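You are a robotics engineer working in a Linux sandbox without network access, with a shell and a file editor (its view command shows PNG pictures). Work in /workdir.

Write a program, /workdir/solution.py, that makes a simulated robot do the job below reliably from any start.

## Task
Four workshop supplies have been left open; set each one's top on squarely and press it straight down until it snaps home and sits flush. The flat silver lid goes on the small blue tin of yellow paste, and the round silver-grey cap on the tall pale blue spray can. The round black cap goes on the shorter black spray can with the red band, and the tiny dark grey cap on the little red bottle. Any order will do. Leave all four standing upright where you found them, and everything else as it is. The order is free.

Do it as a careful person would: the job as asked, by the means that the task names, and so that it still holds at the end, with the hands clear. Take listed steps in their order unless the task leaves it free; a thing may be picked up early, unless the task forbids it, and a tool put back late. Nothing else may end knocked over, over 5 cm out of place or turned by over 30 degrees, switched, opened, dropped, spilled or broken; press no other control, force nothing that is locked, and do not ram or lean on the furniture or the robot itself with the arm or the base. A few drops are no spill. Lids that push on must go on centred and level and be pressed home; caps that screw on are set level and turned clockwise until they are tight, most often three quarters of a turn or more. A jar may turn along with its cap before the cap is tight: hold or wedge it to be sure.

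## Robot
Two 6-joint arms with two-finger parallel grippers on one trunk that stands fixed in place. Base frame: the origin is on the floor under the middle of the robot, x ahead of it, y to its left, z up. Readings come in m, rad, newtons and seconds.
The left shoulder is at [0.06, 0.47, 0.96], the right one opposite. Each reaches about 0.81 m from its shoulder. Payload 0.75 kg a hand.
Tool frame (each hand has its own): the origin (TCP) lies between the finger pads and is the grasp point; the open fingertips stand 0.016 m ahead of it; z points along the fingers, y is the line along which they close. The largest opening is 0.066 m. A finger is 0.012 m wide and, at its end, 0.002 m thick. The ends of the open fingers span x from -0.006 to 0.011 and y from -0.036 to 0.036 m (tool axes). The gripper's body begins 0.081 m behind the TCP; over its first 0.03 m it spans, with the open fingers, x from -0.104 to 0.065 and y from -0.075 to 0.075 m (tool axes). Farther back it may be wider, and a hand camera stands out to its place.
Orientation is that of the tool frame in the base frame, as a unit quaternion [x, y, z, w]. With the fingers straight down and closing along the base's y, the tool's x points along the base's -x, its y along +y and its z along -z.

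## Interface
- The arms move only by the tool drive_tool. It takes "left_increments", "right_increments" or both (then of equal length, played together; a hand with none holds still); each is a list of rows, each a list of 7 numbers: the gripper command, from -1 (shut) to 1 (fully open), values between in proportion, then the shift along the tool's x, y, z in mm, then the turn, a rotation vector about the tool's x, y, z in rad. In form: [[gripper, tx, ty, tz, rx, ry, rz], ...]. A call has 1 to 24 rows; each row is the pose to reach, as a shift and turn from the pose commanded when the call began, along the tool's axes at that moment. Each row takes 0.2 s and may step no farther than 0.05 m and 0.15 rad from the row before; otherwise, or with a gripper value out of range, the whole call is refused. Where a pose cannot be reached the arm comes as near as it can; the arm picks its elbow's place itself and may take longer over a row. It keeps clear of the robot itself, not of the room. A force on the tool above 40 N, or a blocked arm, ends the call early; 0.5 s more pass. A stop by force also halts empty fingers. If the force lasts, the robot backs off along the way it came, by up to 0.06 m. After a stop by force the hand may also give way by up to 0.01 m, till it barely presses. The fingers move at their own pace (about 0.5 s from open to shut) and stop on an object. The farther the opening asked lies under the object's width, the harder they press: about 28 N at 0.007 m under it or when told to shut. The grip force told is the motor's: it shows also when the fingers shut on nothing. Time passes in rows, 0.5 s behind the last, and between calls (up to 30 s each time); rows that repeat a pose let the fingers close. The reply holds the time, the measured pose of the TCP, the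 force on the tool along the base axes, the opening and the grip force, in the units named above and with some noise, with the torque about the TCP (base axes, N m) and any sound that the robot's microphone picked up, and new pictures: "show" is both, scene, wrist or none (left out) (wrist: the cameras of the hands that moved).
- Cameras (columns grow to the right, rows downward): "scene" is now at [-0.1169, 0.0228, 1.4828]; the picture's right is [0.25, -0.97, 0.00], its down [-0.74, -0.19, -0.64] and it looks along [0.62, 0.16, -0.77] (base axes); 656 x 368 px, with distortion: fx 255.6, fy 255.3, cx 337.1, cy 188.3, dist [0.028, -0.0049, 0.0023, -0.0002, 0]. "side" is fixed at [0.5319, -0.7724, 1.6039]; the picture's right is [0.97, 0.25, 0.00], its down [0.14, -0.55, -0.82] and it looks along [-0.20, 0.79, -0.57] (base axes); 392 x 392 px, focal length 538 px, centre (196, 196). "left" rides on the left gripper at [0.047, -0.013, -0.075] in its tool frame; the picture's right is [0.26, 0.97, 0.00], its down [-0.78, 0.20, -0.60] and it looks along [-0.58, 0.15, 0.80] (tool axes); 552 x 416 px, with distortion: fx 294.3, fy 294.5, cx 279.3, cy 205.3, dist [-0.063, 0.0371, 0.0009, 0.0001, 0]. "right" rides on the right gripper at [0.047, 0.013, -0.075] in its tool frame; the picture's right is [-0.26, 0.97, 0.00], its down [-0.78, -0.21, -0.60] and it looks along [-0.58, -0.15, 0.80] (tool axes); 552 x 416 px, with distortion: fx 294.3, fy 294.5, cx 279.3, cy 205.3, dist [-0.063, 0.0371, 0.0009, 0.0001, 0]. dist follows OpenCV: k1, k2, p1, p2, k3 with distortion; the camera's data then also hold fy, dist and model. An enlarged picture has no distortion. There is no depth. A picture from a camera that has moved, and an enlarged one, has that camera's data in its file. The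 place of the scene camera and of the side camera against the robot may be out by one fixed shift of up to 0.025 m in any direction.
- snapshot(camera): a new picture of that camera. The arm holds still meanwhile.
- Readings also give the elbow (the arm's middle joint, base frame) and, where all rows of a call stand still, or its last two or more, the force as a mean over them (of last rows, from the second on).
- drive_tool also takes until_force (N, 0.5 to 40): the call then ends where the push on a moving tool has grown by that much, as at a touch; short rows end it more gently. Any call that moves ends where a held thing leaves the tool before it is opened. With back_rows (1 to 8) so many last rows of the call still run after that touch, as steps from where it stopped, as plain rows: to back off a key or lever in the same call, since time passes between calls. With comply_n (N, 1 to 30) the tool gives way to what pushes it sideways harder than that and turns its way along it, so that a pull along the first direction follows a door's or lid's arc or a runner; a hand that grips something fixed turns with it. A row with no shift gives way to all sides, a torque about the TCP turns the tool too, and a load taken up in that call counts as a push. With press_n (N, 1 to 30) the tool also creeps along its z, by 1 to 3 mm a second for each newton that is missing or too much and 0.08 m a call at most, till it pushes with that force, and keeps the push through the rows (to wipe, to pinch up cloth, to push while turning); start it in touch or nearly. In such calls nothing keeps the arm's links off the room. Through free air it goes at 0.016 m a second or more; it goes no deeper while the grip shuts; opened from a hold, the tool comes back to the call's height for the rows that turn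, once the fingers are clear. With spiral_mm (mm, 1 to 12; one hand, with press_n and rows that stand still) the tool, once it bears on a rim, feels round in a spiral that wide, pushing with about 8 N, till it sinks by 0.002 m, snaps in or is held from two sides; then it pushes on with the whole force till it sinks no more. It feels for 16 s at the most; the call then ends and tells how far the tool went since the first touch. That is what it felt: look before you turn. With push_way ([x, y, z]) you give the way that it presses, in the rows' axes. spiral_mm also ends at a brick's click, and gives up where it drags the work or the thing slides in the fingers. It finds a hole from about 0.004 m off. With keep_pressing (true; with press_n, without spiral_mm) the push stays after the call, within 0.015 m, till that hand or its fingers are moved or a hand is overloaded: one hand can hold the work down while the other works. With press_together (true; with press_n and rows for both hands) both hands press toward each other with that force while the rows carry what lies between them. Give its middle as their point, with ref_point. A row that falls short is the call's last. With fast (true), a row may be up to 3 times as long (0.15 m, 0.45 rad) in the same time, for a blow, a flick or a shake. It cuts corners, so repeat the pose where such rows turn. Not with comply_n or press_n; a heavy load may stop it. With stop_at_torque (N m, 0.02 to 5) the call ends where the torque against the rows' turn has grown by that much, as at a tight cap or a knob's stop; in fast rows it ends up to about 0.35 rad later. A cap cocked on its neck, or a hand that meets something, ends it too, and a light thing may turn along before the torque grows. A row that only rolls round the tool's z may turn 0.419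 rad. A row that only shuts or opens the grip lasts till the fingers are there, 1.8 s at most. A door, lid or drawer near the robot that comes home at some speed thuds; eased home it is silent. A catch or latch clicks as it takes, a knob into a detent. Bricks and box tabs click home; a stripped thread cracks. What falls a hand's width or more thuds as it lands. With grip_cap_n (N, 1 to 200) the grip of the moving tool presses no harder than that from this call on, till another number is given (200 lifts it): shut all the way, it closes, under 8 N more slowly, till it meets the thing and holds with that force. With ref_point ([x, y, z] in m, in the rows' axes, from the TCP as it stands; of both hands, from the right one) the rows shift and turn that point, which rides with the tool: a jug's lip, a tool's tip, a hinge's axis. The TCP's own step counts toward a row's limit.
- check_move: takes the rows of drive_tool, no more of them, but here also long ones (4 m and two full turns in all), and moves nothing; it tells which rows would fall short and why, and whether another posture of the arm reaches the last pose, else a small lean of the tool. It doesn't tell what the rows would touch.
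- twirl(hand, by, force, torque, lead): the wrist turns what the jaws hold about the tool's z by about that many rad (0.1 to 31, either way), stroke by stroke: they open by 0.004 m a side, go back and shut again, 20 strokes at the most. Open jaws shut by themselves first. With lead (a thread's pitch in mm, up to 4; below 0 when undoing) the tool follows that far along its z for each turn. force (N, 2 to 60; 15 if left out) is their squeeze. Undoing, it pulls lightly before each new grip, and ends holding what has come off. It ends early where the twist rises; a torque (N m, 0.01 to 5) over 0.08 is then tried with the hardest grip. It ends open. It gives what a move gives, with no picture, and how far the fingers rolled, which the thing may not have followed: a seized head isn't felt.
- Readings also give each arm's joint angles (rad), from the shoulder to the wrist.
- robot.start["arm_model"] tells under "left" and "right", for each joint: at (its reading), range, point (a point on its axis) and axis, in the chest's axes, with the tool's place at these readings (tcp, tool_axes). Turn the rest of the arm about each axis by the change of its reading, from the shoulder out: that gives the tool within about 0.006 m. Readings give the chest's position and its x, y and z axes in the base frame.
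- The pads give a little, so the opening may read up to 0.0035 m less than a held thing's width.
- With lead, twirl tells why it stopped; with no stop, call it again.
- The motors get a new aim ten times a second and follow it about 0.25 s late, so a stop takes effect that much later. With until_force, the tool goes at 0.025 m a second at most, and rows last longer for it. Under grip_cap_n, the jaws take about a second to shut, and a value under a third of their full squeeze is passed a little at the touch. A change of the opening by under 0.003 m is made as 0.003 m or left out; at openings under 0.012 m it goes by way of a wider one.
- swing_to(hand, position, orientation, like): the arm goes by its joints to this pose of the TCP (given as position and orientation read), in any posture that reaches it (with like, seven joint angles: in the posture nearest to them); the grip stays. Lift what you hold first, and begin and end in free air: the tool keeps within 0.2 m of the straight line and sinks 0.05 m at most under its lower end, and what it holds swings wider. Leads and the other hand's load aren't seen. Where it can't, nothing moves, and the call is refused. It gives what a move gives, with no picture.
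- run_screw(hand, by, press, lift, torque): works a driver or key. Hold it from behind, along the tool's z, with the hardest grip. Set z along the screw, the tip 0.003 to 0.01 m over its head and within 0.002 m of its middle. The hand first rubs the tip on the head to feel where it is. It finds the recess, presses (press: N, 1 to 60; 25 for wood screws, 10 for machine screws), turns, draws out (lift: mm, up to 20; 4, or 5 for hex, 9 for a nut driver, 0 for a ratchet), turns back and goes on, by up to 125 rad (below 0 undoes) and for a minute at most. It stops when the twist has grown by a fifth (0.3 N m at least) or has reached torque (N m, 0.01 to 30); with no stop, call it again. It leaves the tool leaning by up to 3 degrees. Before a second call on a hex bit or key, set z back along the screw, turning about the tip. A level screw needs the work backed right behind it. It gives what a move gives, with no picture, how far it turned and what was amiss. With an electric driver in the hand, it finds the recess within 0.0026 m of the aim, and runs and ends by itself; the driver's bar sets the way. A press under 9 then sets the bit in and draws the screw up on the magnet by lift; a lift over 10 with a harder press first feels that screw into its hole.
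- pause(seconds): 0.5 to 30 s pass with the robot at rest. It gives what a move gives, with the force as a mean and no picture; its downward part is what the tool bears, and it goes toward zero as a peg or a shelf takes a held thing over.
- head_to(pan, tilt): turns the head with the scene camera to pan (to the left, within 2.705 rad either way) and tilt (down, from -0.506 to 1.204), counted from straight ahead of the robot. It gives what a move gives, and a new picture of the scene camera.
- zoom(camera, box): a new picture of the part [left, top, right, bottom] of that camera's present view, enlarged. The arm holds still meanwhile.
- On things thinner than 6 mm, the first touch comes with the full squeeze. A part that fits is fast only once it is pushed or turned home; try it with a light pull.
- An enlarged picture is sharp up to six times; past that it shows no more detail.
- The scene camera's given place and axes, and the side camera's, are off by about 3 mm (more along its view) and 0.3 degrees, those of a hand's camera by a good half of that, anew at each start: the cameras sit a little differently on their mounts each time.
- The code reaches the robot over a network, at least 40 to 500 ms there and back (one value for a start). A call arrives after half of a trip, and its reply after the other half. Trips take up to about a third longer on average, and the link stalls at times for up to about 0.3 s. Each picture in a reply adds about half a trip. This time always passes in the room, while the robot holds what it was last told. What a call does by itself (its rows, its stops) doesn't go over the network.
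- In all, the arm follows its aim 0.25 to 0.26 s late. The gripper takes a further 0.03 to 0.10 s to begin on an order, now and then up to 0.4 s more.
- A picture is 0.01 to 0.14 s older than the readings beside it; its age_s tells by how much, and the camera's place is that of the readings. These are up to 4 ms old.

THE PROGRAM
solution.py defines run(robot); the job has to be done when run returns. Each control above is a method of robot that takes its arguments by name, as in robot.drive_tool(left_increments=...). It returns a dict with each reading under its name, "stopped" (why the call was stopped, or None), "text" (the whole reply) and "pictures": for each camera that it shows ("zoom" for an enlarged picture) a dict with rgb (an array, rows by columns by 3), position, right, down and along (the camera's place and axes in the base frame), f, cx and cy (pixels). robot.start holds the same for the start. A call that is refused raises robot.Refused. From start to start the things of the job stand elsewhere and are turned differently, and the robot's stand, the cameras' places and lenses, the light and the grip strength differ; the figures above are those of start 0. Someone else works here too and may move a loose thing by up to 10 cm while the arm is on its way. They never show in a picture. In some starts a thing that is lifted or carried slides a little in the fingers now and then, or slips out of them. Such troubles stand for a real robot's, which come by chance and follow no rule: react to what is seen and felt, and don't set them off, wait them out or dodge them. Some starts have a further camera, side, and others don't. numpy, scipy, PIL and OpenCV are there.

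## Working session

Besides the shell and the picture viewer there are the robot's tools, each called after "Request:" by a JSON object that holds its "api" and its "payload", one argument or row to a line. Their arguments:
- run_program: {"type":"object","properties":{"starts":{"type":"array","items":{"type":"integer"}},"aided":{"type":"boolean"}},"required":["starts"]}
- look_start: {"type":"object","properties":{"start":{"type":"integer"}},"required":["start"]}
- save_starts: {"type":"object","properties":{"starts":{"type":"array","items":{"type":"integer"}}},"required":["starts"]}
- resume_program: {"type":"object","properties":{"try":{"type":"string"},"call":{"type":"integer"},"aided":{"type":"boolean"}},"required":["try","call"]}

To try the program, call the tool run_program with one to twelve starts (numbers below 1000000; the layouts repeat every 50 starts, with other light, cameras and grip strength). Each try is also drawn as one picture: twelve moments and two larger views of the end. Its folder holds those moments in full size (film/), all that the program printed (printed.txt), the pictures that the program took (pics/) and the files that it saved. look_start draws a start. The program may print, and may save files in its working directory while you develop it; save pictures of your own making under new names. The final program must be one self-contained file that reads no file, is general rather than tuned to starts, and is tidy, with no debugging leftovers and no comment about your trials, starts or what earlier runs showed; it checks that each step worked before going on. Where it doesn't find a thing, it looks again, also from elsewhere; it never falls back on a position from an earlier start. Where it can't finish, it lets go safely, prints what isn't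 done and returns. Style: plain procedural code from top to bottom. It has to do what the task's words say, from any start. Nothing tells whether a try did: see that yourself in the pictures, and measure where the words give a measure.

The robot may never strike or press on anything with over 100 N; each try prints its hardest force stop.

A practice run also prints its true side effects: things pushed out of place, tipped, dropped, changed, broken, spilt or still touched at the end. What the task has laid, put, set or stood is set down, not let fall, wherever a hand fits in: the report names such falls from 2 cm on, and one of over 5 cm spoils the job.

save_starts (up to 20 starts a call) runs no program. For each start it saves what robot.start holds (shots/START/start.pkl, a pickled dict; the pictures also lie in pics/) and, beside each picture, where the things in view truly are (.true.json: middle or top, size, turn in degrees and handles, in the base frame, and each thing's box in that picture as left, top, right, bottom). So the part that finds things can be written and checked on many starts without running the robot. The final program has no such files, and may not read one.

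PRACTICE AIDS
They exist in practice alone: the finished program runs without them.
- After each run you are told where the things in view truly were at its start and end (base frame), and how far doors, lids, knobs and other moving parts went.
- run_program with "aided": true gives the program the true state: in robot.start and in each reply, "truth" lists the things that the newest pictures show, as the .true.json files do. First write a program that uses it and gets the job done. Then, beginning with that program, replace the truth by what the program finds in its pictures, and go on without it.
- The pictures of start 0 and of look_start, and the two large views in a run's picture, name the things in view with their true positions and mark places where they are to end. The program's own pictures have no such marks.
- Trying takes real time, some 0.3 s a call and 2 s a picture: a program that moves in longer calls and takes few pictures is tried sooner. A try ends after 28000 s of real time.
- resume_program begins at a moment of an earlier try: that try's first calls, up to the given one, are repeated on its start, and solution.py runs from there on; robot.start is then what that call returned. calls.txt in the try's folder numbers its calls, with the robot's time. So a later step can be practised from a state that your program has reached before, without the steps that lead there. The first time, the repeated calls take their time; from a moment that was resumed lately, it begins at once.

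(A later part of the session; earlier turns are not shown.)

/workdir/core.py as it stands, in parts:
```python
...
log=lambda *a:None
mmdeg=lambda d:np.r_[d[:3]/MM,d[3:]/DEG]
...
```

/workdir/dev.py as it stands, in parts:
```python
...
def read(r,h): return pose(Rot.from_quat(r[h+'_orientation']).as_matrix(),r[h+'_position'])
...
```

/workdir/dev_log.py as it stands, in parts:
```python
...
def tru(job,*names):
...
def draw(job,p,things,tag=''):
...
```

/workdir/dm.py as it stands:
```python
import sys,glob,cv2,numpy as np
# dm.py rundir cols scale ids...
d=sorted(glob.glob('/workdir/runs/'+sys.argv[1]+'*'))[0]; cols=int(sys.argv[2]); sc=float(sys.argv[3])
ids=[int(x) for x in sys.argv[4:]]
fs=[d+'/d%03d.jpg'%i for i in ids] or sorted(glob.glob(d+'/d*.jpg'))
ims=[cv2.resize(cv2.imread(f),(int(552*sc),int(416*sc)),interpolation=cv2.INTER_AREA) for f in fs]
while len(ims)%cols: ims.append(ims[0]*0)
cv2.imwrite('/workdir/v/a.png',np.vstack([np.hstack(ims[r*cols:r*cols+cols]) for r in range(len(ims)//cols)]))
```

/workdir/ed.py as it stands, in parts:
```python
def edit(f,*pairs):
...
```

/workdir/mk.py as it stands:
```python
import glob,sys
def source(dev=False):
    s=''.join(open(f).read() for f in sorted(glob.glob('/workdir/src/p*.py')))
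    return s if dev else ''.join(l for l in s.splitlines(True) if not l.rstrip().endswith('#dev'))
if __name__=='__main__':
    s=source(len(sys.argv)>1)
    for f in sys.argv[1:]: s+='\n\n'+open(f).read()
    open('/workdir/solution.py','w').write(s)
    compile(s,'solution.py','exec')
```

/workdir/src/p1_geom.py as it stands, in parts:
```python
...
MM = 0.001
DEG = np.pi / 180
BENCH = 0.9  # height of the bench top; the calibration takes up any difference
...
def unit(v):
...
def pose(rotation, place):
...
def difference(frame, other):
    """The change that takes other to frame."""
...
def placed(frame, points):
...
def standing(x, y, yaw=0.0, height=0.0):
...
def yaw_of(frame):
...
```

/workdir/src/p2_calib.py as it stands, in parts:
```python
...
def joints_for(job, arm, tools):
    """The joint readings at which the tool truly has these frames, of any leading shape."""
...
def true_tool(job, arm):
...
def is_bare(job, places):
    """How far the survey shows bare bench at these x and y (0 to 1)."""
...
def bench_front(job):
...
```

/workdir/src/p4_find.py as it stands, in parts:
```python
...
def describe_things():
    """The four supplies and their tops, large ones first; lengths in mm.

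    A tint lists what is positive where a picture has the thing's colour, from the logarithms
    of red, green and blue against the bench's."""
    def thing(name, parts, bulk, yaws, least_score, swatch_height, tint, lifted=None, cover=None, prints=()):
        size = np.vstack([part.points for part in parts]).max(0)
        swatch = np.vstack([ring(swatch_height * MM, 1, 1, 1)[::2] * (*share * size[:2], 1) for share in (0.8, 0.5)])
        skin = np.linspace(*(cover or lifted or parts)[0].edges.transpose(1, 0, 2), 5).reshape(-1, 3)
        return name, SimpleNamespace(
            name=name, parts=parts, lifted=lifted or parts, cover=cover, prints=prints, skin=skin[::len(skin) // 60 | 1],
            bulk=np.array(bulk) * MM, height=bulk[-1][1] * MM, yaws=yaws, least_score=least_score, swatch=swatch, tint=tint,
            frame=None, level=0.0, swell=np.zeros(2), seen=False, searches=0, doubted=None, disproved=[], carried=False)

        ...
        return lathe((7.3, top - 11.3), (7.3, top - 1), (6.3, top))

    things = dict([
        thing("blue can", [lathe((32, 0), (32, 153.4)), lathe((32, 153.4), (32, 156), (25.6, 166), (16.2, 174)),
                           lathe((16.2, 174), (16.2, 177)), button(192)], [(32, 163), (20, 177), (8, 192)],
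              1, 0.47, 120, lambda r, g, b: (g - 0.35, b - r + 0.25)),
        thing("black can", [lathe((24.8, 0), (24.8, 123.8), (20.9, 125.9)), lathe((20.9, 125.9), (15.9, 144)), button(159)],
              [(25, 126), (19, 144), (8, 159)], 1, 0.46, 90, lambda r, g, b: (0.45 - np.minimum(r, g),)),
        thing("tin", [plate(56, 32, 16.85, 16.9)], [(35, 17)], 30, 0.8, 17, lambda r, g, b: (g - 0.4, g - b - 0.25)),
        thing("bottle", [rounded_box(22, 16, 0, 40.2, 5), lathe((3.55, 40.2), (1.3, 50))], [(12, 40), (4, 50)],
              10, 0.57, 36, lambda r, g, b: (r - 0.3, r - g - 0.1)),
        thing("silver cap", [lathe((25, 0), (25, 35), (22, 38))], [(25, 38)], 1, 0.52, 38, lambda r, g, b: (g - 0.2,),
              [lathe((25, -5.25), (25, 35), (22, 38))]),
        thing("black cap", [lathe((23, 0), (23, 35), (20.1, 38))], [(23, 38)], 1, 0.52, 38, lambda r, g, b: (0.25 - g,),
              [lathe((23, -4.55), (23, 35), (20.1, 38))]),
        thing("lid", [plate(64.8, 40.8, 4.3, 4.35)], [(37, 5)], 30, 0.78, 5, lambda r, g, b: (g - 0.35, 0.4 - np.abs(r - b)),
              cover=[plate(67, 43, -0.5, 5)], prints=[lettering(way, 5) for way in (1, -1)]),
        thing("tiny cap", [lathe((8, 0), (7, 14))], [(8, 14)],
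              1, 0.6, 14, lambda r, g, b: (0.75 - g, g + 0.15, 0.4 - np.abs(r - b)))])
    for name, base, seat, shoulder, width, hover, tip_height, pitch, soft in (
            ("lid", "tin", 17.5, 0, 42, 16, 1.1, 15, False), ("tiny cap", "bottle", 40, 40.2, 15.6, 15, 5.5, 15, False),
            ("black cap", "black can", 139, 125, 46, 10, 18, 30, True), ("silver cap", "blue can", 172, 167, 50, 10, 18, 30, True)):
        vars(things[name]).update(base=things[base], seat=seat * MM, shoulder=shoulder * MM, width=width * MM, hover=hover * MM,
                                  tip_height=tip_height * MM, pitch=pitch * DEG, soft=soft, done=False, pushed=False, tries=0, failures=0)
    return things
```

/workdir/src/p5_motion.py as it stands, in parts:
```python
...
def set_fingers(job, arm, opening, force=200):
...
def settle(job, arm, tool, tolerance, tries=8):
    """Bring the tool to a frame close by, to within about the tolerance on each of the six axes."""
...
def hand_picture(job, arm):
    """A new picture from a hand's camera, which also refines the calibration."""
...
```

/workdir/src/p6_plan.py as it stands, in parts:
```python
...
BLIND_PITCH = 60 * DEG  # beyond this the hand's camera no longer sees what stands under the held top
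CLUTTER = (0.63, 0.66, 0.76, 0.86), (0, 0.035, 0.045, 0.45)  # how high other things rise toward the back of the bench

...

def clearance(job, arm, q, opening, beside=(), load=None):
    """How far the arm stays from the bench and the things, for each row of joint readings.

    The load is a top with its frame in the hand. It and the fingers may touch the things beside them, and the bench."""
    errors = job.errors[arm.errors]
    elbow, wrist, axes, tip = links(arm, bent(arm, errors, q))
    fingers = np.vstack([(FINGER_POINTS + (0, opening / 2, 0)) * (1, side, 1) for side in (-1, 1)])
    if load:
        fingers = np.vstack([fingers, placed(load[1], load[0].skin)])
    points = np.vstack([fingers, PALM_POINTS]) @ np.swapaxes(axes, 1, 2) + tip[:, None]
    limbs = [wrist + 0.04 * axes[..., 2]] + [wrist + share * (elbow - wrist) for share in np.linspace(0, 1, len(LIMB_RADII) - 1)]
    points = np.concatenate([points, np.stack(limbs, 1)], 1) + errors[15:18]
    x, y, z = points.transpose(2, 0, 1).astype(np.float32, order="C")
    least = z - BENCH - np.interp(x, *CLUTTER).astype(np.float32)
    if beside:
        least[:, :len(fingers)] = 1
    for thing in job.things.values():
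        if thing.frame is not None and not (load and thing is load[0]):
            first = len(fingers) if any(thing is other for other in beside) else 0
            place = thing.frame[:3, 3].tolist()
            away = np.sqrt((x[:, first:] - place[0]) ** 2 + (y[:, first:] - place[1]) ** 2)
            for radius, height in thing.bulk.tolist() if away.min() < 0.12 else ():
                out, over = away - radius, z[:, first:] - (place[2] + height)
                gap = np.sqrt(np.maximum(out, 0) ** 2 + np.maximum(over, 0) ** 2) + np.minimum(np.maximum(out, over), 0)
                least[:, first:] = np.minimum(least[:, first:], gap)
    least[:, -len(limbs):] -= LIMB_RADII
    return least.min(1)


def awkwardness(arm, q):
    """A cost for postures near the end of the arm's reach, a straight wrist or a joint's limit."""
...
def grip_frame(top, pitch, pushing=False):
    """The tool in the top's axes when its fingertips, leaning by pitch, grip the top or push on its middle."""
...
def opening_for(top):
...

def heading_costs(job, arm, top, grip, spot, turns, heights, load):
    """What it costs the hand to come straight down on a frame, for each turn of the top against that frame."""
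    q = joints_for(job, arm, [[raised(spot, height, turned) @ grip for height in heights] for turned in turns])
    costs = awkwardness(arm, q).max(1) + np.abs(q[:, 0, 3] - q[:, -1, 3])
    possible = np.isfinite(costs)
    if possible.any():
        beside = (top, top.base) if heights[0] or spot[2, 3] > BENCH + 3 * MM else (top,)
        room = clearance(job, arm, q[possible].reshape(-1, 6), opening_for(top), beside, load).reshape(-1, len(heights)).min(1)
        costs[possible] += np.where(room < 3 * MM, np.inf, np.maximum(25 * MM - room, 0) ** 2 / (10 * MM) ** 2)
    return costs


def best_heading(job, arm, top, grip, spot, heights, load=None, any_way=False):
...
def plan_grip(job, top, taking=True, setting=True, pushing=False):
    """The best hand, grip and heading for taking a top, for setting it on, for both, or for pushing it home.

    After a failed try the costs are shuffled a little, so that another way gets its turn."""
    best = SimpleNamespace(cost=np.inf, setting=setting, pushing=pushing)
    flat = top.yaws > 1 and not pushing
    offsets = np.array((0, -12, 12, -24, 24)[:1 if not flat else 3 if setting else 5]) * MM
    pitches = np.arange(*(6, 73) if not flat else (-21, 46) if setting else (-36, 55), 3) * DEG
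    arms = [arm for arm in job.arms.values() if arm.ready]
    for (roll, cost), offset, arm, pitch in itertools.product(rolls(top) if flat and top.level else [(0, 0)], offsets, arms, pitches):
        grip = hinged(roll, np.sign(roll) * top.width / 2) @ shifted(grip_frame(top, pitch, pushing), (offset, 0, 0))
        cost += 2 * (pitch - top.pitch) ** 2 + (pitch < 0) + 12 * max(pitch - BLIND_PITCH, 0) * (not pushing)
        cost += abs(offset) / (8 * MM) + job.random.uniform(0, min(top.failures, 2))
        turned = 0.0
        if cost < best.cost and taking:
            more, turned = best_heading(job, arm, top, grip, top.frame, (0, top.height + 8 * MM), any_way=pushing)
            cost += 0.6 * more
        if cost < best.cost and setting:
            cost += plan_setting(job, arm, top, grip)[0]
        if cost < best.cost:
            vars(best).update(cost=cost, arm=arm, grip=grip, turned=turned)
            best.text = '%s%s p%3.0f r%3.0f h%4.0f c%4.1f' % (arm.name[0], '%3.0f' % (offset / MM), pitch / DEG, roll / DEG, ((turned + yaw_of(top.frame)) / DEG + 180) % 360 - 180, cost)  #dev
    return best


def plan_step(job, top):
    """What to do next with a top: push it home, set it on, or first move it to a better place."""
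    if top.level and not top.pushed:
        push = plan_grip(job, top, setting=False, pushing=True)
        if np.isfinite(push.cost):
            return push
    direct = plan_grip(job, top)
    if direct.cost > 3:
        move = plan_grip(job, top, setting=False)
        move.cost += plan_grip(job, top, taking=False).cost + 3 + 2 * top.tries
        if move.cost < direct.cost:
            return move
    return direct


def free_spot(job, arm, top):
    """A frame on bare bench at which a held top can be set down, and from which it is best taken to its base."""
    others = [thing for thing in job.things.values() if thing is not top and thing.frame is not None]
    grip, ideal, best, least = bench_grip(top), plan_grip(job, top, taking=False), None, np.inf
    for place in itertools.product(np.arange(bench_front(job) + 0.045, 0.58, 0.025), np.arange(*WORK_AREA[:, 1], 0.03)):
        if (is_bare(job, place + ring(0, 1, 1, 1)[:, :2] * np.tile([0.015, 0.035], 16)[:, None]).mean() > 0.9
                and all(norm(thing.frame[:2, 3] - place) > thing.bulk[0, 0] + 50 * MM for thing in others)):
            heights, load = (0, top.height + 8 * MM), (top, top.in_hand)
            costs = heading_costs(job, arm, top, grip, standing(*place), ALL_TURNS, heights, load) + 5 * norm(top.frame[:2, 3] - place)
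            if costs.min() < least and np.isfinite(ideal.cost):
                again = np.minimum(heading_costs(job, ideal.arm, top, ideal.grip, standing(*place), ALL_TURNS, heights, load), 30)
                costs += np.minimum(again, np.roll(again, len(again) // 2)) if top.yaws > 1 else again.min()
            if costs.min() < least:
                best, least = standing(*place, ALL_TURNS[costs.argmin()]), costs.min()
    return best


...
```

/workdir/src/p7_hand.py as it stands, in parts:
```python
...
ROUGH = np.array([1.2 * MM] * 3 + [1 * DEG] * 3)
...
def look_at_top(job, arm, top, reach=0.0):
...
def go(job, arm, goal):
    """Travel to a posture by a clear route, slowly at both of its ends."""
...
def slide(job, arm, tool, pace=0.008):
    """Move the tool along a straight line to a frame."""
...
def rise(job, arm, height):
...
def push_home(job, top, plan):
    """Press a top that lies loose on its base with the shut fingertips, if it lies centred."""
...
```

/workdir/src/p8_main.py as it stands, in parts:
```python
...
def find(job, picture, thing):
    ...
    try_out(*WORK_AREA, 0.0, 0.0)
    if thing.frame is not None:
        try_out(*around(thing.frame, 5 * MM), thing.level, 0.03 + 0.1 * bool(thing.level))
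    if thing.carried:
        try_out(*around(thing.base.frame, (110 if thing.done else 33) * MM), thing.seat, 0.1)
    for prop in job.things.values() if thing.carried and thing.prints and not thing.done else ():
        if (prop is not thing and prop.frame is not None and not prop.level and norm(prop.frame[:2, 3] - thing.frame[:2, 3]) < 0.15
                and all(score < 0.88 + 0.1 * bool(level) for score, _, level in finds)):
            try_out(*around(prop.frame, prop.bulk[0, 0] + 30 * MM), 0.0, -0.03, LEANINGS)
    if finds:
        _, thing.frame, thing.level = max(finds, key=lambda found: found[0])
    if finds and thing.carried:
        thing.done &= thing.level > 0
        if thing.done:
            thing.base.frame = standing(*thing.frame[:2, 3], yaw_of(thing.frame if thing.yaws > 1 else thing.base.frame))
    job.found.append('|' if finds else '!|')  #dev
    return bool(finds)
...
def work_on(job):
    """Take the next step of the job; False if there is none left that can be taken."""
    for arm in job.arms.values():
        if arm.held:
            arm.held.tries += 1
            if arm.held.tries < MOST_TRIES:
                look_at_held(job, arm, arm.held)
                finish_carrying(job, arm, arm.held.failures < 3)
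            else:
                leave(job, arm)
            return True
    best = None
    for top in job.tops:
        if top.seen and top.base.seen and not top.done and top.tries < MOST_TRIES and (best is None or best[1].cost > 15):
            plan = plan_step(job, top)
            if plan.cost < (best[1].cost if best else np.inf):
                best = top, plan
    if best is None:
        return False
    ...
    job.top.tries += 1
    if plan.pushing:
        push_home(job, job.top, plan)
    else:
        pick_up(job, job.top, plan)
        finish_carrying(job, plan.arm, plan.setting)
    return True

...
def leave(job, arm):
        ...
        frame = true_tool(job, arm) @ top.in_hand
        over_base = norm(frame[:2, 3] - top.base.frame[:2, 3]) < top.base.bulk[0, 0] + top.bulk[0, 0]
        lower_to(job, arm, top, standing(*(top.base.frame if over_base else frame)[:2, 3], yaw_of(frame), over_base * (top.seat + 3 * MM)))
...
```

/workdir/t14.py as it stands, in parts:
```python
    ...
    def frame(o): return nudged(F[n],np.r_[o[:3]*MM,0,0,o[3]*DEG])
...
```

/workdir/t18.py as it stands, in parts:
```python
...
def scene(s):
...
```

```bash
cd /workdir && cat > e50.py <<'EOF'
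from ed import edit
edit('src/p4_find.py',
('''    A tint lists what''','''    A thing's bulk lists how far it stands out from a core rectangle, and up to what height.
    A tint lists what'''),
("lifted=None, cover=None, prints=()):","lifted=None, cover=None, prints=(), core=(0, 0)):"),
('''            bulk=np.array(bulk) * MM, height=bulk[-1][1] * MM, yaws=yaws, least_score=least_score, swatch=swatch, tint=tint,
''','''            bulk=np.array(bulk) * MM, core=np.array(core) * MM, radius=(norm(core) + bulk[0][0]) * MM, height=bulk[-1][1] * MM,
            yaws=yaws, least_score=least_score, swatch=swatch, tint=tint,
'''),
("[(35, 17)], 30, 0.8, 17, lambda r, g, b: (g - 0.4, g - b - 0.25)),","[(5, 17)], 30, 0.8, 17, lambda r, g, b: (g - 0.4, g - b - 0.25), core=(28, 16)),"),
("[(37, 5)], 30,","[(5, 5)], 30,"),
("for way in (1, -1)]),","for way in (1, -1)], core=(29, 17)),"))
edit('src/p6_plan.py',
('''            place = thing.frame[:3, 3].tolist()
            away = np.sqrt((x[:, first:] - place[0]) ** 2 + (y[:, first:] - place[1]) ** 2)
''','''            place = thing.frame[:3, 3].tolist()
            away = from_core(thing, x[:, first:] - place[0], y[:, first:] - place[1])
'''),
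('''def clearance(''','''def from_core(thing, dx, dy):
    """How far points lie from a thing's core, seen from above, given their offsets from its middle."""
    if thing.core.any():
        (cos, sin), (length, width) = unit(thing.frame[:2, 0]).tolist(), thing.core.tolist()
        dx, dy = np.maximum(np.abs(cos * dx + sin * dy) - length, 0), np.maximum(np.abs(cos * dy - sin * dx) - width, 0)
    return np.sqrt(dx ** 2 + dy ** 2)


def clearance('''),
('thing.bulk[0, 0] + 50 * MM','thing.radius + 50 * MM'),
('''CLUTTER = ''','''SHOVE = np.linspace(-48, 15, 7) * MM  # where the fingertips stand, from a lid's first middle, as they shove it along its length
SHOVE_GAP, SHOVE_REACH = 22 * MM, 39 * MM  # their opening, and how far the lid's middle lies ahead of them
CLUTTER = '''),
('''def heading_costs(''','''def tightness(room):
    return np.where(room < 3 * MM, np.inf, np.maximum(25 * MM - room, 0) ** 2 / (10 * MM) ** 2)


def heading_costs('''),
('''        room = clearance(job, arm, q[possible].reshape(-1, 6), opening_for(top), beside, load).reshape(-1, len(heights)).min(1)
        costs[possible] += np.where(room < 3 * MM, np.inf, np.maximum(25 * MM - room, 0) ** 2 / (10 * MM) ** 2)
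''','''        room = clearance(job, arm, q[possible].reshape(-1, 6), opening_for(top), beside, load)
        costs[possible] += tightness(room.reshape(-1, len(heights)).min(1))
'''),
("SimpleNamespace(cost=np.inf, setting=setting, pushing=pushing)","SimpleNamespace(cost=np.inf, setting=setting, pushing=pushing, shoving=0)"),
(('def plan_step(job, top):','def free_spot('),'''def along(top, turned, distance, height=0.0):
    """The level frame on the bench at a distance along a top's length, with the top's axes turned."""
    return standing(*top.frame[:2, 3], yaw_of(top.frame) + turned, height) @ pose(np.eye(3), (distance, 0, 0))


def plan_shove(job, top):
    """The best hand, grip and way for shoving a lid by one of its ends to where the fingers can get round it."""
    best, front = SimpleNamespace(cost=np.inf), bench_front(job)
    arms = [arm for arm in job.arms.values() if arm.ready]
    for arm, turned, way, pitch in itertools.product(arms, (0, np.pi), (-1, 1), np.arange(-27, 55, 3) * DEG):
        grip, end = grip_frame(top, pitch), along(top, turned, way * (SHOVE[-1] + SHOVE_REACH))
        q = joints_for(job, arm, [along(top, turned, way * distance) @ grip for distance in SHOVE])
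        cost = 2 * (pitch - top.pitch) ** 2 + awkwardness(arm, q).max() + job.random.uniform(0, min(top.tries, 2))
        if cost < best.cost and -way * pitch < 28 * DEG and end[0, 3] > front + top.radius:
            load = top, inv(grip) @ pose(np.eye(3), (way * SHOVE_REACH, 0, 0))
            cost += 0.3 * tightness(clearance(job, arm, q, SHOVE_GAP, (top,)).min())
            cost += 0.3 * tightness(clearance(job, arm, q[1:], SHOVE_GAP, (top,), load).min() + 8 * MM)
            cost += 5 * (1 - is_bare(job, placed(end, top.skin)[:, :2]).mean())
            cost += min(best_heading(job, arm, top, grip, end, (0, top.height + 8 * MM))[0], 10)
            if cost < best.cost:
                best = SimpleNamespace(cost=cost, arm=arm, grip=grip, turned=turned, shoving=way, pushing=False)
                best.setting = False; best.text = 'SHOVE %s %d p%3.0f h%4.0f c%4.1f' % (arm.name[0], way, pitch / DEG, ((turned + yaw_of(top.frame)) / DEG + 180) % 360 - 180, cost)  #dev
    return best


def plan_step(job, top):
    """What to do next with a top: push it home, set it on, or first carry or shove it to a better place."""
    if top.level and not top.pushed:
        push = plan_grip(job, top, setting=False, pushing=True)
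        if np.isfinite(push.cost):
            return push
    best = plan_grip(job, top)
    if best.cost > 3:
        move = plan_grip(job, top, setting=False)
        if move.cost > 15 and top.core.any() and not top.level:
            move = min(move, plan_shove(job, top), key=lambda plan: plan.cost)
        move.cost += plan_grip(job, top, taking=False).cost + 3 + 2 * top.tries
        best = min(best, move, key=lambda plan: plan.cost)
    return best


'''))
s=open('src/p7_hand.py').read()
s+='''

def shove(job, top, plan):
    """Push a lid along the bench by one of its ends, with the fingertips a little apart so that it runs straight."""
    arm = plan.arm

    def at(distance, height=0.0):
        return along(top, plan.turned, plan.shoving * distance, height) @ plan.grip

    arm.opening, hover = opening_for(top), top.frame[2, 3] - BENCH + top.base.height + 10 * MM
    go(job, arm, joints_for(job, arm, at(0, hover)))
    look_at_top(job, arm, top, 12 * MM)
    set_fingers(job, arm, SHOVE_GAP)
    for height in (hover, 6 * MM):
        slide(job, arm, at(SHOVE[0], height), 0.006)
        settle(job, arm, at(SHOVE[0], height), ROUGH, 3)
    for distance in SHOVE:
        slide(job, arm, at(distance), 0.004)
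        log('   shove', 'F', arm.force, mmdeg(difference(true_tool(job, arm), at(distance))))  #dev
    slide(job, arm, at(SHOVE[-1] - 4 * MM, 8 * MM), 0.004)
    rise(job, arm, 20 * MM)
    top.frame = along(top, plan.turned, plan.shoving * (SHOVE[-1] + SHOVE_REACH))
    log(' shoved', draw(job, hand_picture(job, arm), [top, top.base]), top.frame[:3, 3] / MM, tru(job, top.name, top.base.name))  #dev
'''
open('src/p7_hand.py','w').write(s)
edit('src/p8_main.py',
('prop.bulk[0, 0] + 30','prop.radius + 30'),
('top.base.bulk[0, 0] + top.bulk[0, 0]','top.base.radius + top.radius'),
('''        push_home(job, job.top, plan)
''','''        push_home(job, job.top, plan)
    elif plan.shoving:
        shove(job, job.top, plan)
'''))
EOF
python e50.py && cat > t50.py <<'EOF'
from t18 import *
def rects_apart(f,a,g,b):
    r=lambda fr,h:((fr[0,3]*1e3,fr[1,3]*1e3),h,yaw_of(fr)/DEG)
    return cv2.rotatedRectangleIntersection(r(f,a),r(g,b))[0]==0
def one(s):
    job=scene(s); rnd=np.random.default_rng(s); lid=job.things['lid']; tin=lid.base; out=[]; lid.tries=1
    while len(out)<6:
        a=rnd.uniform(0,2*np.pi); d=rnd.uniform(.04,.075)
        yaw=yaw_of(tin.frame)+(rnd.normal(0,.3) if rnd.random()<.6 else rnd.uniform(0,np.pi))
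        lid.frame=standing(*(tin.frame[:2,3]+d*np.array([np.cos(a),np.sin(a)])),yaw)
        if not rects_apart(lid.frame,(66,42),tin.frame,(64,40)): continue
        if any(norm(t.frame[:2,3]-lid.frame[:2,3])<t.radius+.036 for t in job.things.values() if t not in (lid,tin)): continue
        o='%2d a%4.0f d%3.0f dy%4.0f x%3.0f: '%(s,(a-yaw_of(tin.frame))/DEG%360,d/MM,((yaw-yaw_of(tin.frame))/DEG+90)%180-90,lid.frame[0,3]/MM); t=time.time()
        for k in range(3):
            p=plan_step(job,lid)
            if not np.isfinite(p.cost): o+=' NONE'; break
            o+=(' [set ' if p.setting else ' [') +p.text+']'
            if not p.shoving: break
            lid.frame=along(lid,p.turned,p.shoving*(SHOVE[-1]+SHOVE_REACH))
        out.append(o+' %.1fs'%(time.time()-t))
    return out
if __name__=='__main__':
    R=sum(mp.Pool(2).map(one,[int(a) for a in sys.argv[1:]] or range(30)),[])
    for o in R:
        if 'SHOVE' in o or 'NONE' in o: print(o)
    print(len(R),sum('SHOVE' in o for o in R),sum('NONE' in o for o in R))
EOF
sed -i 's/if t not in (lid,tin)/if t is not lid and t is not tin/' t50.py; export OMP_NUM_THREADS=1; time python t50.py
```

```text
 0 a 256 d 49 dy   2 x538:  [SHOVE r -1 p 18 h -25 c 1.8] [set r  0 p 39 r  0 h -25 c 0.5] 0.6s
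 0 a 249 d 53 dy  -3 x530:  [SHOVE r -1 p 18 h -30 c 1.3] [set r  0 p 39 r  0 h -30 c 0.5] 0.6s
 0 a  76 d 65 dy   6 x613:  [SHOVE r 1 p 54 h -21 c15.6] NONE 0.6s
 1 a 280 d 58 dy   1 x538:  [SHOVE r 1 p 15 h  23 c 1.4] [set r  0 p 15 r  0 h  23 c 0.5] 0.4s
 4 a 113 d 48 dy   4 x543:  [SHOVE r -1 p 24 h  17 c 2.3] [set r  0 p 15 r  0 h  17 c 0.0] 0.5s
 4 a  56 d 56 dy -10 x591:  [SHOVE r 1 p 51 h   3 c13.0] NONE 0.8s
 4 a 282 d 50 dy  13 x592:  [SHOVE r -1 p 24 h  26 c 3.3] [set r  0 p 27 r  0 h  26 c 0.8] 0.4s
 5 a  67 d 53 dy -13 x531:  NONE 0.3s
 6 a 261 d 51 dy   4 x412:  [SHOVE r -1 p-12 h 134 c 5.6] [set r-12 p 21 r  0 h 134 c 2.0] 0.6s
 7 a 244 d 68 dy  -2 x627:  NONE 0.3s
 7 a 259 d 58 dy  -9 x616:  NONE 0.3s
 7 a 247 d 69 dy  -2 x628:  NONE 0.3s
 8 a 281 d 57 dy  -1 x519:  [SHOVE r 1 p 45 h 117 c13.1] [set r  0 p 45 r  0 h 117 c 5.0] 0.7s
 9 a 312 d 55 dy  24 x633:  NONE 0.6s
 9 a 304 d 69 dy -39 x647:  NONE 0.6s
 9 a 348 d 74 dy  -6 x630:  NONE 0.6s
10 a 257 d 52 dy -10 x495:  NONE 0.5s
11 a 245 d 57 dy   5 x587:  NONE 0.3s
11 a  78 d 50 dy   8 x521:  [SHOVE r -1 p 18 h -11 c 2.3] [set r  0 p 24 r  0 h -11 c 2.8] 0.7s
11 a 229 d 71 dy  -5 x609:  NONE 0.3s
11 a 105 d 47 dy  10 x544:  [SHOVE r -1 p 24 h  -9 c 5.6] [set r  0 p 45 r  0 h  -9 c 3.0] 0.8s
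12 a 282 d 47 dy  -4 x428:  [SHOVE r 1 p 12 h  -6 c 2.3] [set r  0 p 12 r  0 h 174 c 0.1] 0.5s
14 a 353 d 67 dy  62 x699:  NONE 0.3s
16 a 265 d 46 dy  -3 x410:  [SHOVE r 1 p 18 h -29 c 3.7] [set r  0 p 18 r  0 h 151 c 1.1] 0.5s
17 a 304 d 75 dy   7 x706:  NONE 0.5s
17 a 276 d 50 dy  -8 x691:  NONE 0.5s
18 a 228 d 62 dy   1 x569:  NONE 0.3s
18 a 162 d 73 dy -50 x594:  NONE 0.3s
20 a  92 d 43 dy  -0 x731:  NONE 0.5s
20 a 276 d 62 dy  17 x638:  [SHOVE r 1 p 48 h  76 c13.0] [r-12 p 48 r  0 h  76 c 6.8] 0.9s
20 a 115 d 50 dy  17 x744:  NONE 0.5s
20 a 146 d 73 dy   8 x760:  NONE 0.5s
22 a  91 d 59 dy   9 x649:  NONE 0.5s
22 a 244 d 52 dy  -8 x542:  [SHOVE r 1 p 21 h 100 c 2.0] [set r  0 p 21 r  0 h 100 c 3.8] 1.3s
22 a  48 d 57 dy  -8 x645:  NONE 0.5s
24 a  97 d 52 dy   9 x492:  [SHOVE r 1 p 12 h  24 c 3.7] [set r  0 p  9 r  0 h  24 c 1.4] 0.5s
24 a 291 d 49 dy   8 x539:  [SHOVE r 1 p 12 h  23 c 2.7] [set r  0 p 12 r  0 h  23 c 0.3] 0.4s
25 a  10 d 62 dy -75 x616:  NONE 0.3s
26 a  41 d 72 dy -12 x582:  NONE 0.3s
26 a  44 d 71 dy  -8 x577:  NONE 0.3s
27 a 257 d 51 dy -19 x587:  [SHOVE r -1 p 27 h -25 c 4.2] [set r  0 p 27 r  0 h -25 c 1.0] 0.5s
28 a 246 d 52 dy  -9 x562:  [SHOVE r 1 p 15 h -57 c 2.6] [set r  0 p 15 r  0 h -57 c 0.3] 0.6s
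28 a 282 d 52 dy  -5 x544:  [SHOVE r -1 p 18 h -53 c 1.6] [set r  0 p 15 r  0 h -53 c 0.0] 0.5s
29 a  95 d 51 dy   5 x538:  [SHOVE r -1 p 18 h  70 c 2.7] [set r  0 p 24 r  0 h  70 c 0.8] 0.5s
29 a 281 d 47 dy  -7 x444:  [SHOVE r 1 p  6 h  58 c12.3] [set r-12 p  6 r  0 h-122 c 2.8] 0.6s
180 22 25
real	0m30.622s
user	0m55.617s
sys	0m0.536s
```

```bash
cd /workdir && python mk.py dev_log.py resume_stub.py probe4.py
```

```text
(no output)
```

Request:
{"api": "resume_program", "payload": {
  "try": "030_start174",
  "call": 116,
  "aided": true
}}

```text
start 174: the program ran to its end; ended at 504 s after 196 calls; force stops 0; side effects: none; picture: runs/033_start174/film.png
truly, at the start (base frame, m): flux tin middle [0.511, -0.221, 0.908], turned 15.0 degrees; zinc spray can middle [0.607, -0.004, 0.988], turned -88.0 degrees; glue activator can middle [0.587, 0.088, 0.972], turned -14.0 degrees; threadlock bottle middle [0.71, 0.318, 0.925], turned -68.0 degrees; glue activator can button middle [0.587, 0.088, 1.053], slid to -0.0 (shut 0.0, open 0.003); glue activator can cap middle [0.509, 0.13, 0.919], turned -90.0 degrees; zinc spray can cap middle [0.509, 0.01, 0.919], turned -90.0 degrees; zinc spray can button middle [0.607, -0.004, 1.086], slid to -0.0 (shut 0.0, open 0.003); threadlock cap middle [0.509, 0.24, 0.907], turned -90.0 degrees; flux tin lid middle [0.509, -0.11, 0.902], turned -90.0 degrees
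truly, at the end (base frame, m): flux tin middle [0.511, -0.221, 0.908], turned 16.0 degrees; zinc spray can middle [0.607, -0.004, 0.988], turned -88.0 degrees; glue activator can middle [0.587, 0.088, 0.972], turned -14.0 degrees; threadlock bottle middle [0.71, 0.318, 0.925], turned -68.0 degrees; flux tin lid middle [0.511, -0.221, 0.92], turned -165.0 degrees; threadlock cap middle [0.509, 0.24, 0.907], turned -90.0 degrees
truly, parts that move: glue activator can button slides from 0 (shut) to 3 (open) mm: -0 at the start, -0 to -0 on the way, -0 at the end; zinc spray can button slides from 0 (shut) to 3 (open) mm: -0 at the start, -0 to -0 on the way, -0 at the end; kitchen scale tare button slides from 0 (shut) to 2 (open) mm: -0 at the start, -0 to -0 on the way, -0 at the end
Trouble: the right arm was stopped: stopped in row 6 (right hand): the held thing left the tool; the commanded pose is now the measured one
```

```bash
cd /workdir && cut -c1-200 runs/033_start174/log.txt | grep -v '^   step'; cat runs/033_start174/printed.txt;  python dm.py 033_start174 4 0.7
```

```text
  calibrated 5
  calibrated 5
FOUND 1 lidid:0.95 :0.95 ^:0.05 | bluan:0.63 | blaan:0.60 | tinin:0.98 :0.98 | botle:0.82 | silap:0.81 | blaap:0.86 | tinap:0.84 |
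== lid move SHOVE r 1 p  9 h  21 c 5.3 t 274
 look 2 1 0.94 [-0.1 -0.4  0.2 -0.   0.   0.1] [ 493.1 -179.1  900.1] lid:[ 498 -178  902] t0 y-158.0
   shove F [1.8 0.5 5.5] [-0.1 -0.9  0.5 -0.1  0.1  0. ]
   shove F [-13.8  -9.8  -2.2] [-0.3  2.2 -1.3 -0.3  0.2 -0.1]
   shove F [-15.2 -10.2  -2.4] [ 1.1 -1.   0.1  0.3 -0.2 -0.1]
   shove F [-15.8  -9.9  -2.1] [-0.8  0.2  0.4 -0.  -0.   0.5]
   shove F [-16.2 -10.9  -2.6] [ 0.1 -0.2 -0.8  0.   0.1  0.1]
   shove F [-16.3 -10.6  -2.5] [ 0.9 -0.4  0.5  0.1 -0.1 -0. ]
   shove F [-17.9 -11.   -2. ] [-0.5  1.   0.3 -0.  -0.2 -0. ]
 shoved 3 [ 543.6 -159.6  900. ] lid:[ 549 -157  902] t0 y-159.0 tin:[ 511 -221  908] t0 y15.0
FOUND 4 lidid:0.92 :0.92 ^:0.00 | bluan:0.64 :0.64 | blaan:0.60 :0.60 | tinin:0.98 :0.98 | botle:0.82 :0.83 | silap:0.81 :0.81 | blaap:0.86 :0.86 | tinap:0.84 :0.84 |
== lid set r  0 p  9 r  0 h  21 c 1.0 t 335
 route 0.87 n17 legs2
 look 5 1 0.94 [-0.2 -0.2  0.1  0.  -0.  -0.2] [ 544.1 -158.9  900. ] lid:[ 549 -157  902] t0 y-159.0
 look 6 1 0.94 [ 0.2  0.1  0.1  0.  -0.  -0. ] [ 544.3 -158.7  900.1] lid:[ 549 -157  902] t0 y-159.0
 look 7 1 0.94 [-0.2  0.1  0.   0.  -0.   0. ] [ 543.9 -158.5  900.1] lid:[ 549 -157  902] t0 y-159.0
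 off [-1.  -0.6 -0.9  0.4 -0.2 -0.2] F [ 5.5  4.2 -6.2]
 held 8 1 0.93 0.93 slip [-1.2 -0.3 -1.1  0.1 -0.7  0.1] base REL [38.9 63.1  1.7 -0.8 -0.3  6. ] sw [0. 0.] gap 40.7 lid:[ 549 -158  905] t0 y-159.0 tin:[ 511 -221  908] t0 y15.0
   EVENT 387.20 None stopped in row 6 (right hand): the held thing left the tool; the commanded pose is now the measured one
TROUBLE the right arm was stopped: stopped in row 6 (right hand): the held thing left the tool; the commanded pose is now the measured one 387.20 [0.0659, 0.0]
FOUND 9 lidid:0.93 :0.93 ^:0.00 | bluan:0.62 :0.62 | blaan:0.60 :0.60 | tinin:0.98 :0.98 | botle:0.82 :0.82 | silap:0.81 :0.81 | blaap:0.86 :0.86 | tinap:0.84 :0.84 |
== lid set r  0 p 15 r  0 h  28 c 1.1 t 402
 route 0.80 n22 legs2
 look 10 1 0.93 [ 0.1 -0.1  0.1  0.  -0.  -0.2] [ 544.8 -157.6  900.1] lid:[ 549 -156  902] t0 y-152.0
 look 11 1 0.94 [ 0.1  0.2  0.1  0.  -0.  -0. ] [ 545.  -157.5  900.3] lid:[ 549 -156  902] t0 y-152.0
 look 12 1 0.94 [-0.  -0.4 -0.3 -0.   0.   0.1] [ 544.9 -157.8  900. ] lid:[ 549 -156  902] t0 y-152.0
 off [-0.5 -0.3 -0.7 -0.2 -0.5 -0.3] F [20.1 12.8 -0.2]
 held 13 1 0.93 0.93 slip [-0.6 -0.2 -1.   0.1 -0.6  0. ] base REL [38.9 64.2  1.2 -0.6 -0.1 12.8] sw [0. 0.] gap 40.7 lid:[ 549 -157  904] t0 y-152.0 tin:[ 511 -221  908] t0 y15.0
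 held 14 1 0.94 0.94 slip [ 0.2  0.1 -0.4 -0.   0.3  0. ] base REL [38.2 64.5 21.4 -0.   0.  12.6] sw [0. 0.] gap 40.7 lid:[ 549 -156  924] t0 y-152.0 tin:[ 511 -221  908] t0 y15.0
 setting c0.0 h15 r0
 route 0.57 n14 legs2
 held 15 1 0.94 0.94 slip [ 0.2 -0.  -0.3  0.   0.2  0. ] base 0.99 [-0.2  0.1 -0.   0.   0.  -0.1] REL [ 1.8 -1.4 39.1  0.3 -0.1  0.4] sw [0. 0.] gap 40.7 lid:[ 513 -222  941] t0 y-165.0 tin:[ 511 -2
 held 16 1 0.94 0.94 slip [ 0.1  0.  -0.2 -0.   0.2  0. ] base 0.87 [-0.9 -0.5  0.   0.  -0.  -0.6] REL [ 0.8  0.8 32.2  0.1  0.3  0.3] sw [0. 0.] gap 40.7 lid:[ 511 -221  935] t0 y-165.0 tin:[ 511 -2
 held 17 1 0.94 0.94 slip [ 0.1  0.  -0.2 -0.   0.1  0. ] base 0.00 [ 0.  0.  0. -0. -0. -0.] REL [-0.2 -0.  25.   0.6 -0.2  0.1] sw [0. 0.] gap 40.7 lid:[ 510 -221  927] t1 y-165.0 tin:[ 511 -221  90
   EVENT 489.00 snap None
 end 18 True lid:[ 511 -221  920] t0 y-165.0 tin:[ 511 -221  908] t0 y16.0
END [True, False, False, False] 503.50 57.08
Trouble: the right arm was stopped: stopped in row 6 (right hand): the held thing left the tool; the commanded pose is now the measured one
```

View /workdir/v/a.png

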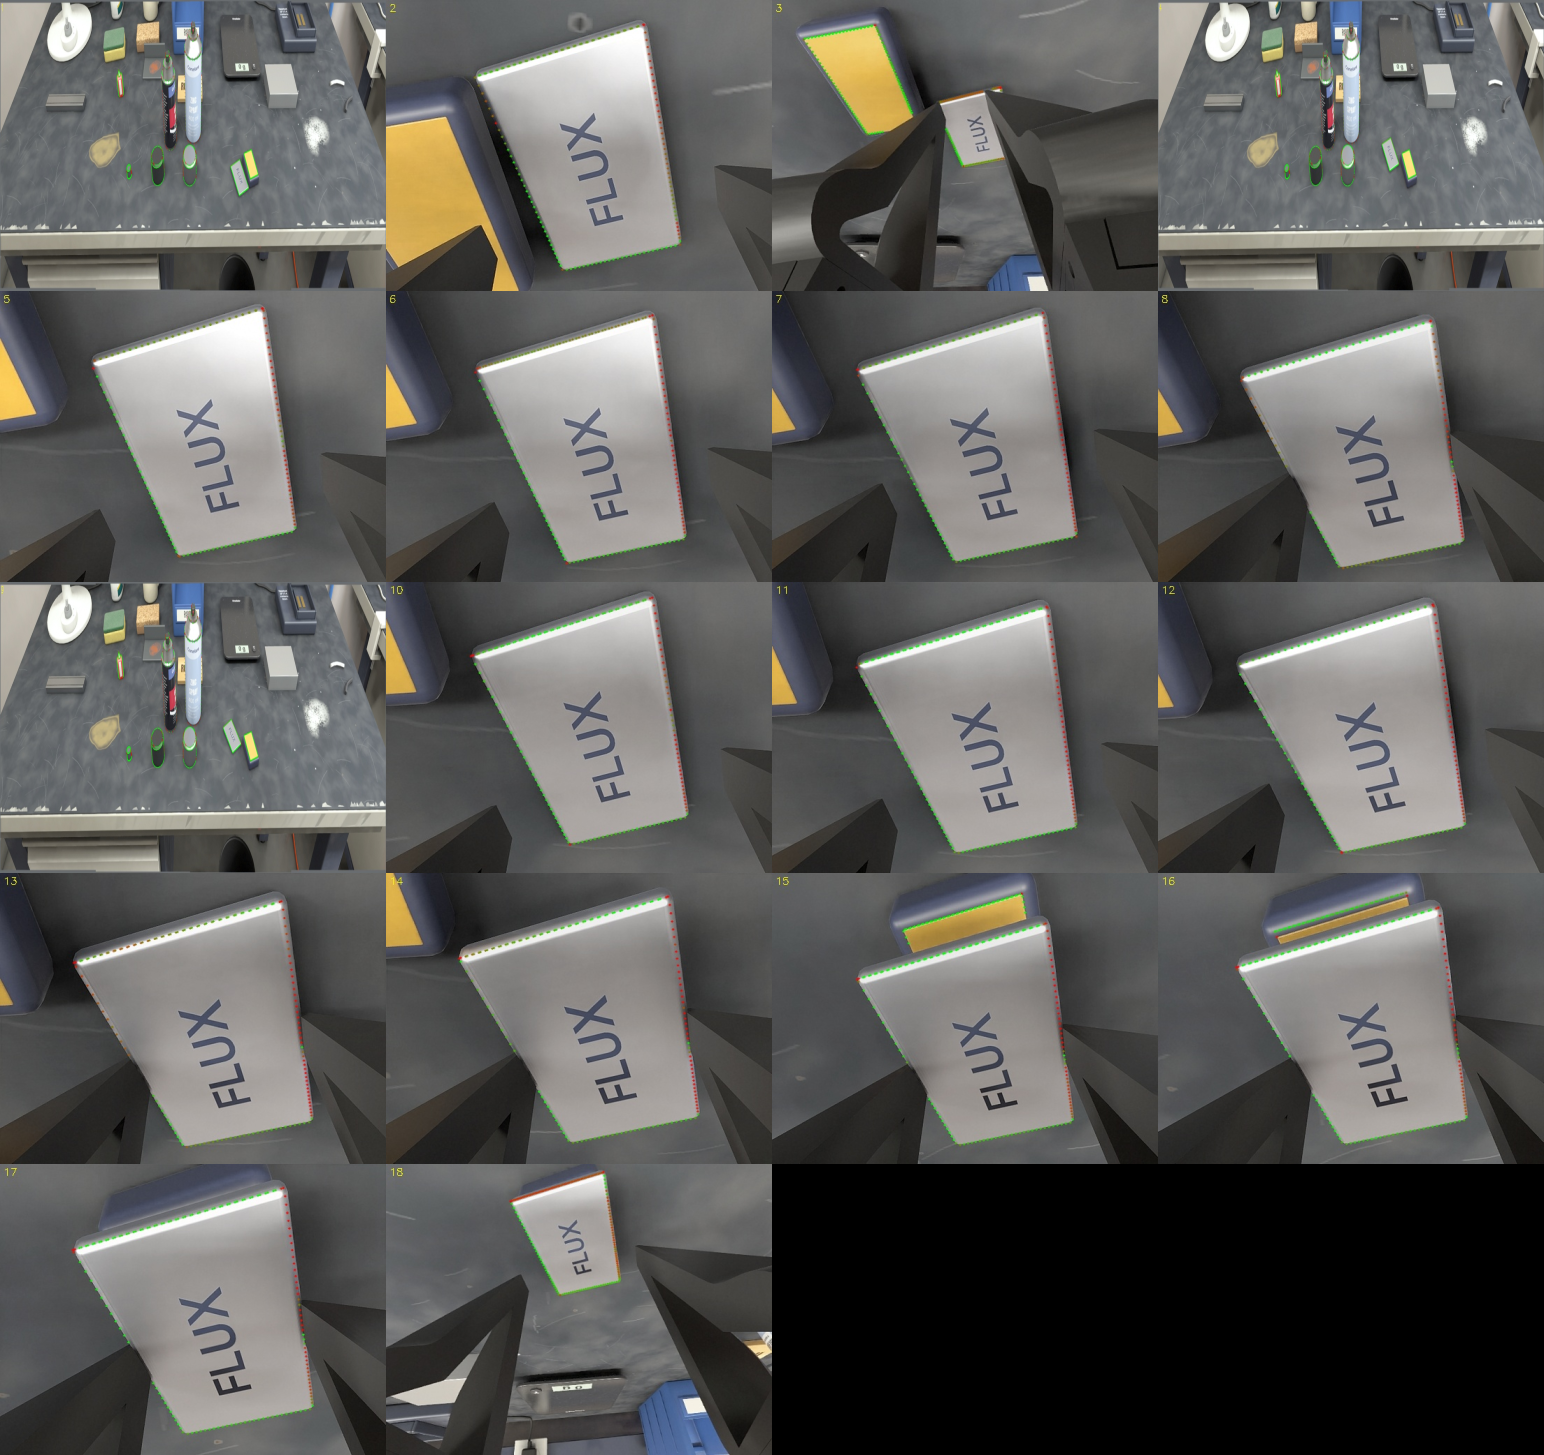

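```bash
cd /workdir && cat > t51.py <<'EOF'
import glob,re,pickle,numpy as np
from core import *
n=0;tot=0
for d in sorted(glob.glob('runs/0[23]*_start*')):
    try: L=open(d+'/log.txt').read().split('\n')
    except: continue
    cur=None; tot+=1
    for i,l in enumerate(L):
        if l.startswith('=='): cur=l
        if l.startswith('TROUBLE') and ('left the tool' in l or 'not in the fingers' in l):
            nx=[x for x in L[i:] if x.startswith('FOUND')]
            if not nx: continue
            k=int(nx[0].split()[1]); r=pickle.load(open(d+'/d%03d.pkl'%k,'rb')); f,t=r['frames']['lid'],r['frames']['tin']
            rel=inv(t)@f
            st=[x for x in L[i:] if x.startswith('==')]
            print(d[5:],cur[3:12],'rel',(rel[:3,3]/MM).round(),'yaw %4.0f'%((yaw_of(rel)/DEG+90)%180-90),'tilt %2.0f'%(np.arccos(min(f[2,2],1))/DEG),'dx %4.0f'%((f[0,3]-t[0,3])/MM),'prev:',L[i-2][:10],'next',st[0][3:36] if st else None)
print(tot)
EOF
python t51.py
```

```text
021_start65 lid set r rel [127.  64.   9.] yaw    8 tilt 23 dx  -45 prev:  setting c next lid set r  0 p 18 r  0 h  89 c 0.
021_start9 lid set r rel [-96.  90.   0.] yaw  -77 tilt  0 dx -127 prev:  setting c next lid set r  0 p 24 r  0 h -19 c 6.
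025_start113 lid set r rel [-38. -85.   0.] yaw   39 tilt  0 dx   79 prev:  setting c next lid set r  0 p  6 r  0 h 121 c 0.
025_start113 lid set r rel [-45. -99.   0.] yaw    7 tilt  0 dx   92 prev:  setting c next lid set r  0 p 24 r  0 h -91 c 0.
025_start127 lid set r rel [38. -0. 13.] yaw   -8 tilt 22 dx  -38 prev:  setting c next lid set r  0 p 27 r  0 h -13 c 0.
025_start128 lid set r rel [-0.  0. 18.] yaw    0 tilt  0 dx    0 prev:  setting c next lid push r  0 p 18 r  0 h  27 c 0
030_start174 lid set r rel [ 27. 102.   0.] yaw   70 tilt  0 dx   -0 prev:  setting c next lid set r  0 p 27 r  0 h  85 c 0.
030_start174 lid set r rel [-2. 46.  0.] yaw    6 tilt  0 dx  -14 prev:  setting c next tiny cap set l  0 p 42 r  0 h-120
033_start174 lid set r rel [53. 53.  0.] yaw   13 tilt  0 dx   37 prev:  held 8 1  next lid set r  0 p 15 r  0 h  28 c 1.
47
```

```bash
cd /workdir && python - <<'EOF'
s=open('src/p1_geom.py').read()
doc='''"""Put the tops back on four workshop supplies and press each one home.

The head surveys the bench, and the arms and their cameras are calibrated against that picture.
Then, for one top after another: find all things afresh by fitting their shapes to a new survey,
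plan a grip, pick the top up, measure how it sits in the fingers, centre it over its base and
press it down until it is heard to snap. A top that slips out is looked for and taken again.
"""

'''
if not s.startswith('"""'): open('src/p1_geom.py','w').write(doc+s)
EOF
cat mk.py; python mk.py && cp solution.py final_check.py && python - <<'EOF'
import ast,builtins,re
src=open('/workdir/final_check.py').read(); t=ast.parse(src)
names=[n.id for n in ast.walk(t) if isinstance(n,ast.Name) and isinstance(n.ctx,ast.Load)]
stored={n.id for n in ast.walk(t) if isinstance(n,ast.Name) and isinstance(n.ctx,ast.Store)}|{n.name for n in ast.walk(t) if isinstance(n,(ast.FunctionDef,ast.ClassDef))}|{a.arg for n in ast.walk(t) if isinstance(n,ast.arguments) for a in n.args+([n.vararg] if n.vararg else [])+([n.kwarg] if n.kwarg else [])}|{(a.asname or a.name) for n in ast.walk(t) if isinstance(n,(ast.Import,ast.ImportFrom)) for a in n.names}|{n.name for n in ast.walk(t) if isinstance(n,ast.ExceptHandler)}
print('undefined',set(names)-stored-set(dir(builtins)))
print('unused',stored-set(names))
attrs_load={n.attr for n in ast.walk(t) if isinstance(n,ast.Attribute) and isinstance(n.ctx,ast.Load)}
attrs_store={n.attr for n in ast.walk(t) if isinstance(n,ast.Attribute) and isinstance(n.ctx,ast.Store)}
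print('attrs never read',attrs_store-attrs_load)
for f in ast.walk(t):
    if isinstance(f,ast.FunctionDef):
        used={n.id for n in ast.walk(f) if isinstance(n,ast.Name) and isinstance(n.ctx,ast.Load)}
        un=[a.arg for a in f.args.args if a.arg not in used]+[n.id for n in ast.walk(f) if isinstance(n,ast.Name) and isinstance(n.ctx,ast.Store) and n.id not in used and n.id!='_']
        if un: print(f.name,un)
print(len(src.split('\n')),max(map(len,src.split('\n'))), sum(len(l)>120 for l in src.split('\n')), re.findall(r'dbg|found\b.*append|job\.reply|job\.fits|#dev',src))
EOF
python mk.py dev_log.py
```

```text
import glob,sys
def source(dev=False):
    s=''.join(open(f).read() for f in sorted(glob.glob('/workdir/src/p*.py')))
    return s if dev else ''.join(l for l in s.splitlines(True) if not l.rstrip().endswith('#dev'))
if __name__=='__main__':
    s=source(len(sys.argv)>1)
    for f in sys.argv[1:]: s+='\n\n'+open(f).read()
    open('/workdir/solution.py','w').write(s)
    compile(s,'solution.py','exec')
undefined set()
unused {'_', 'run'}
attrs never read set()
1647 147 60 ['found.append', 'found.append']
```

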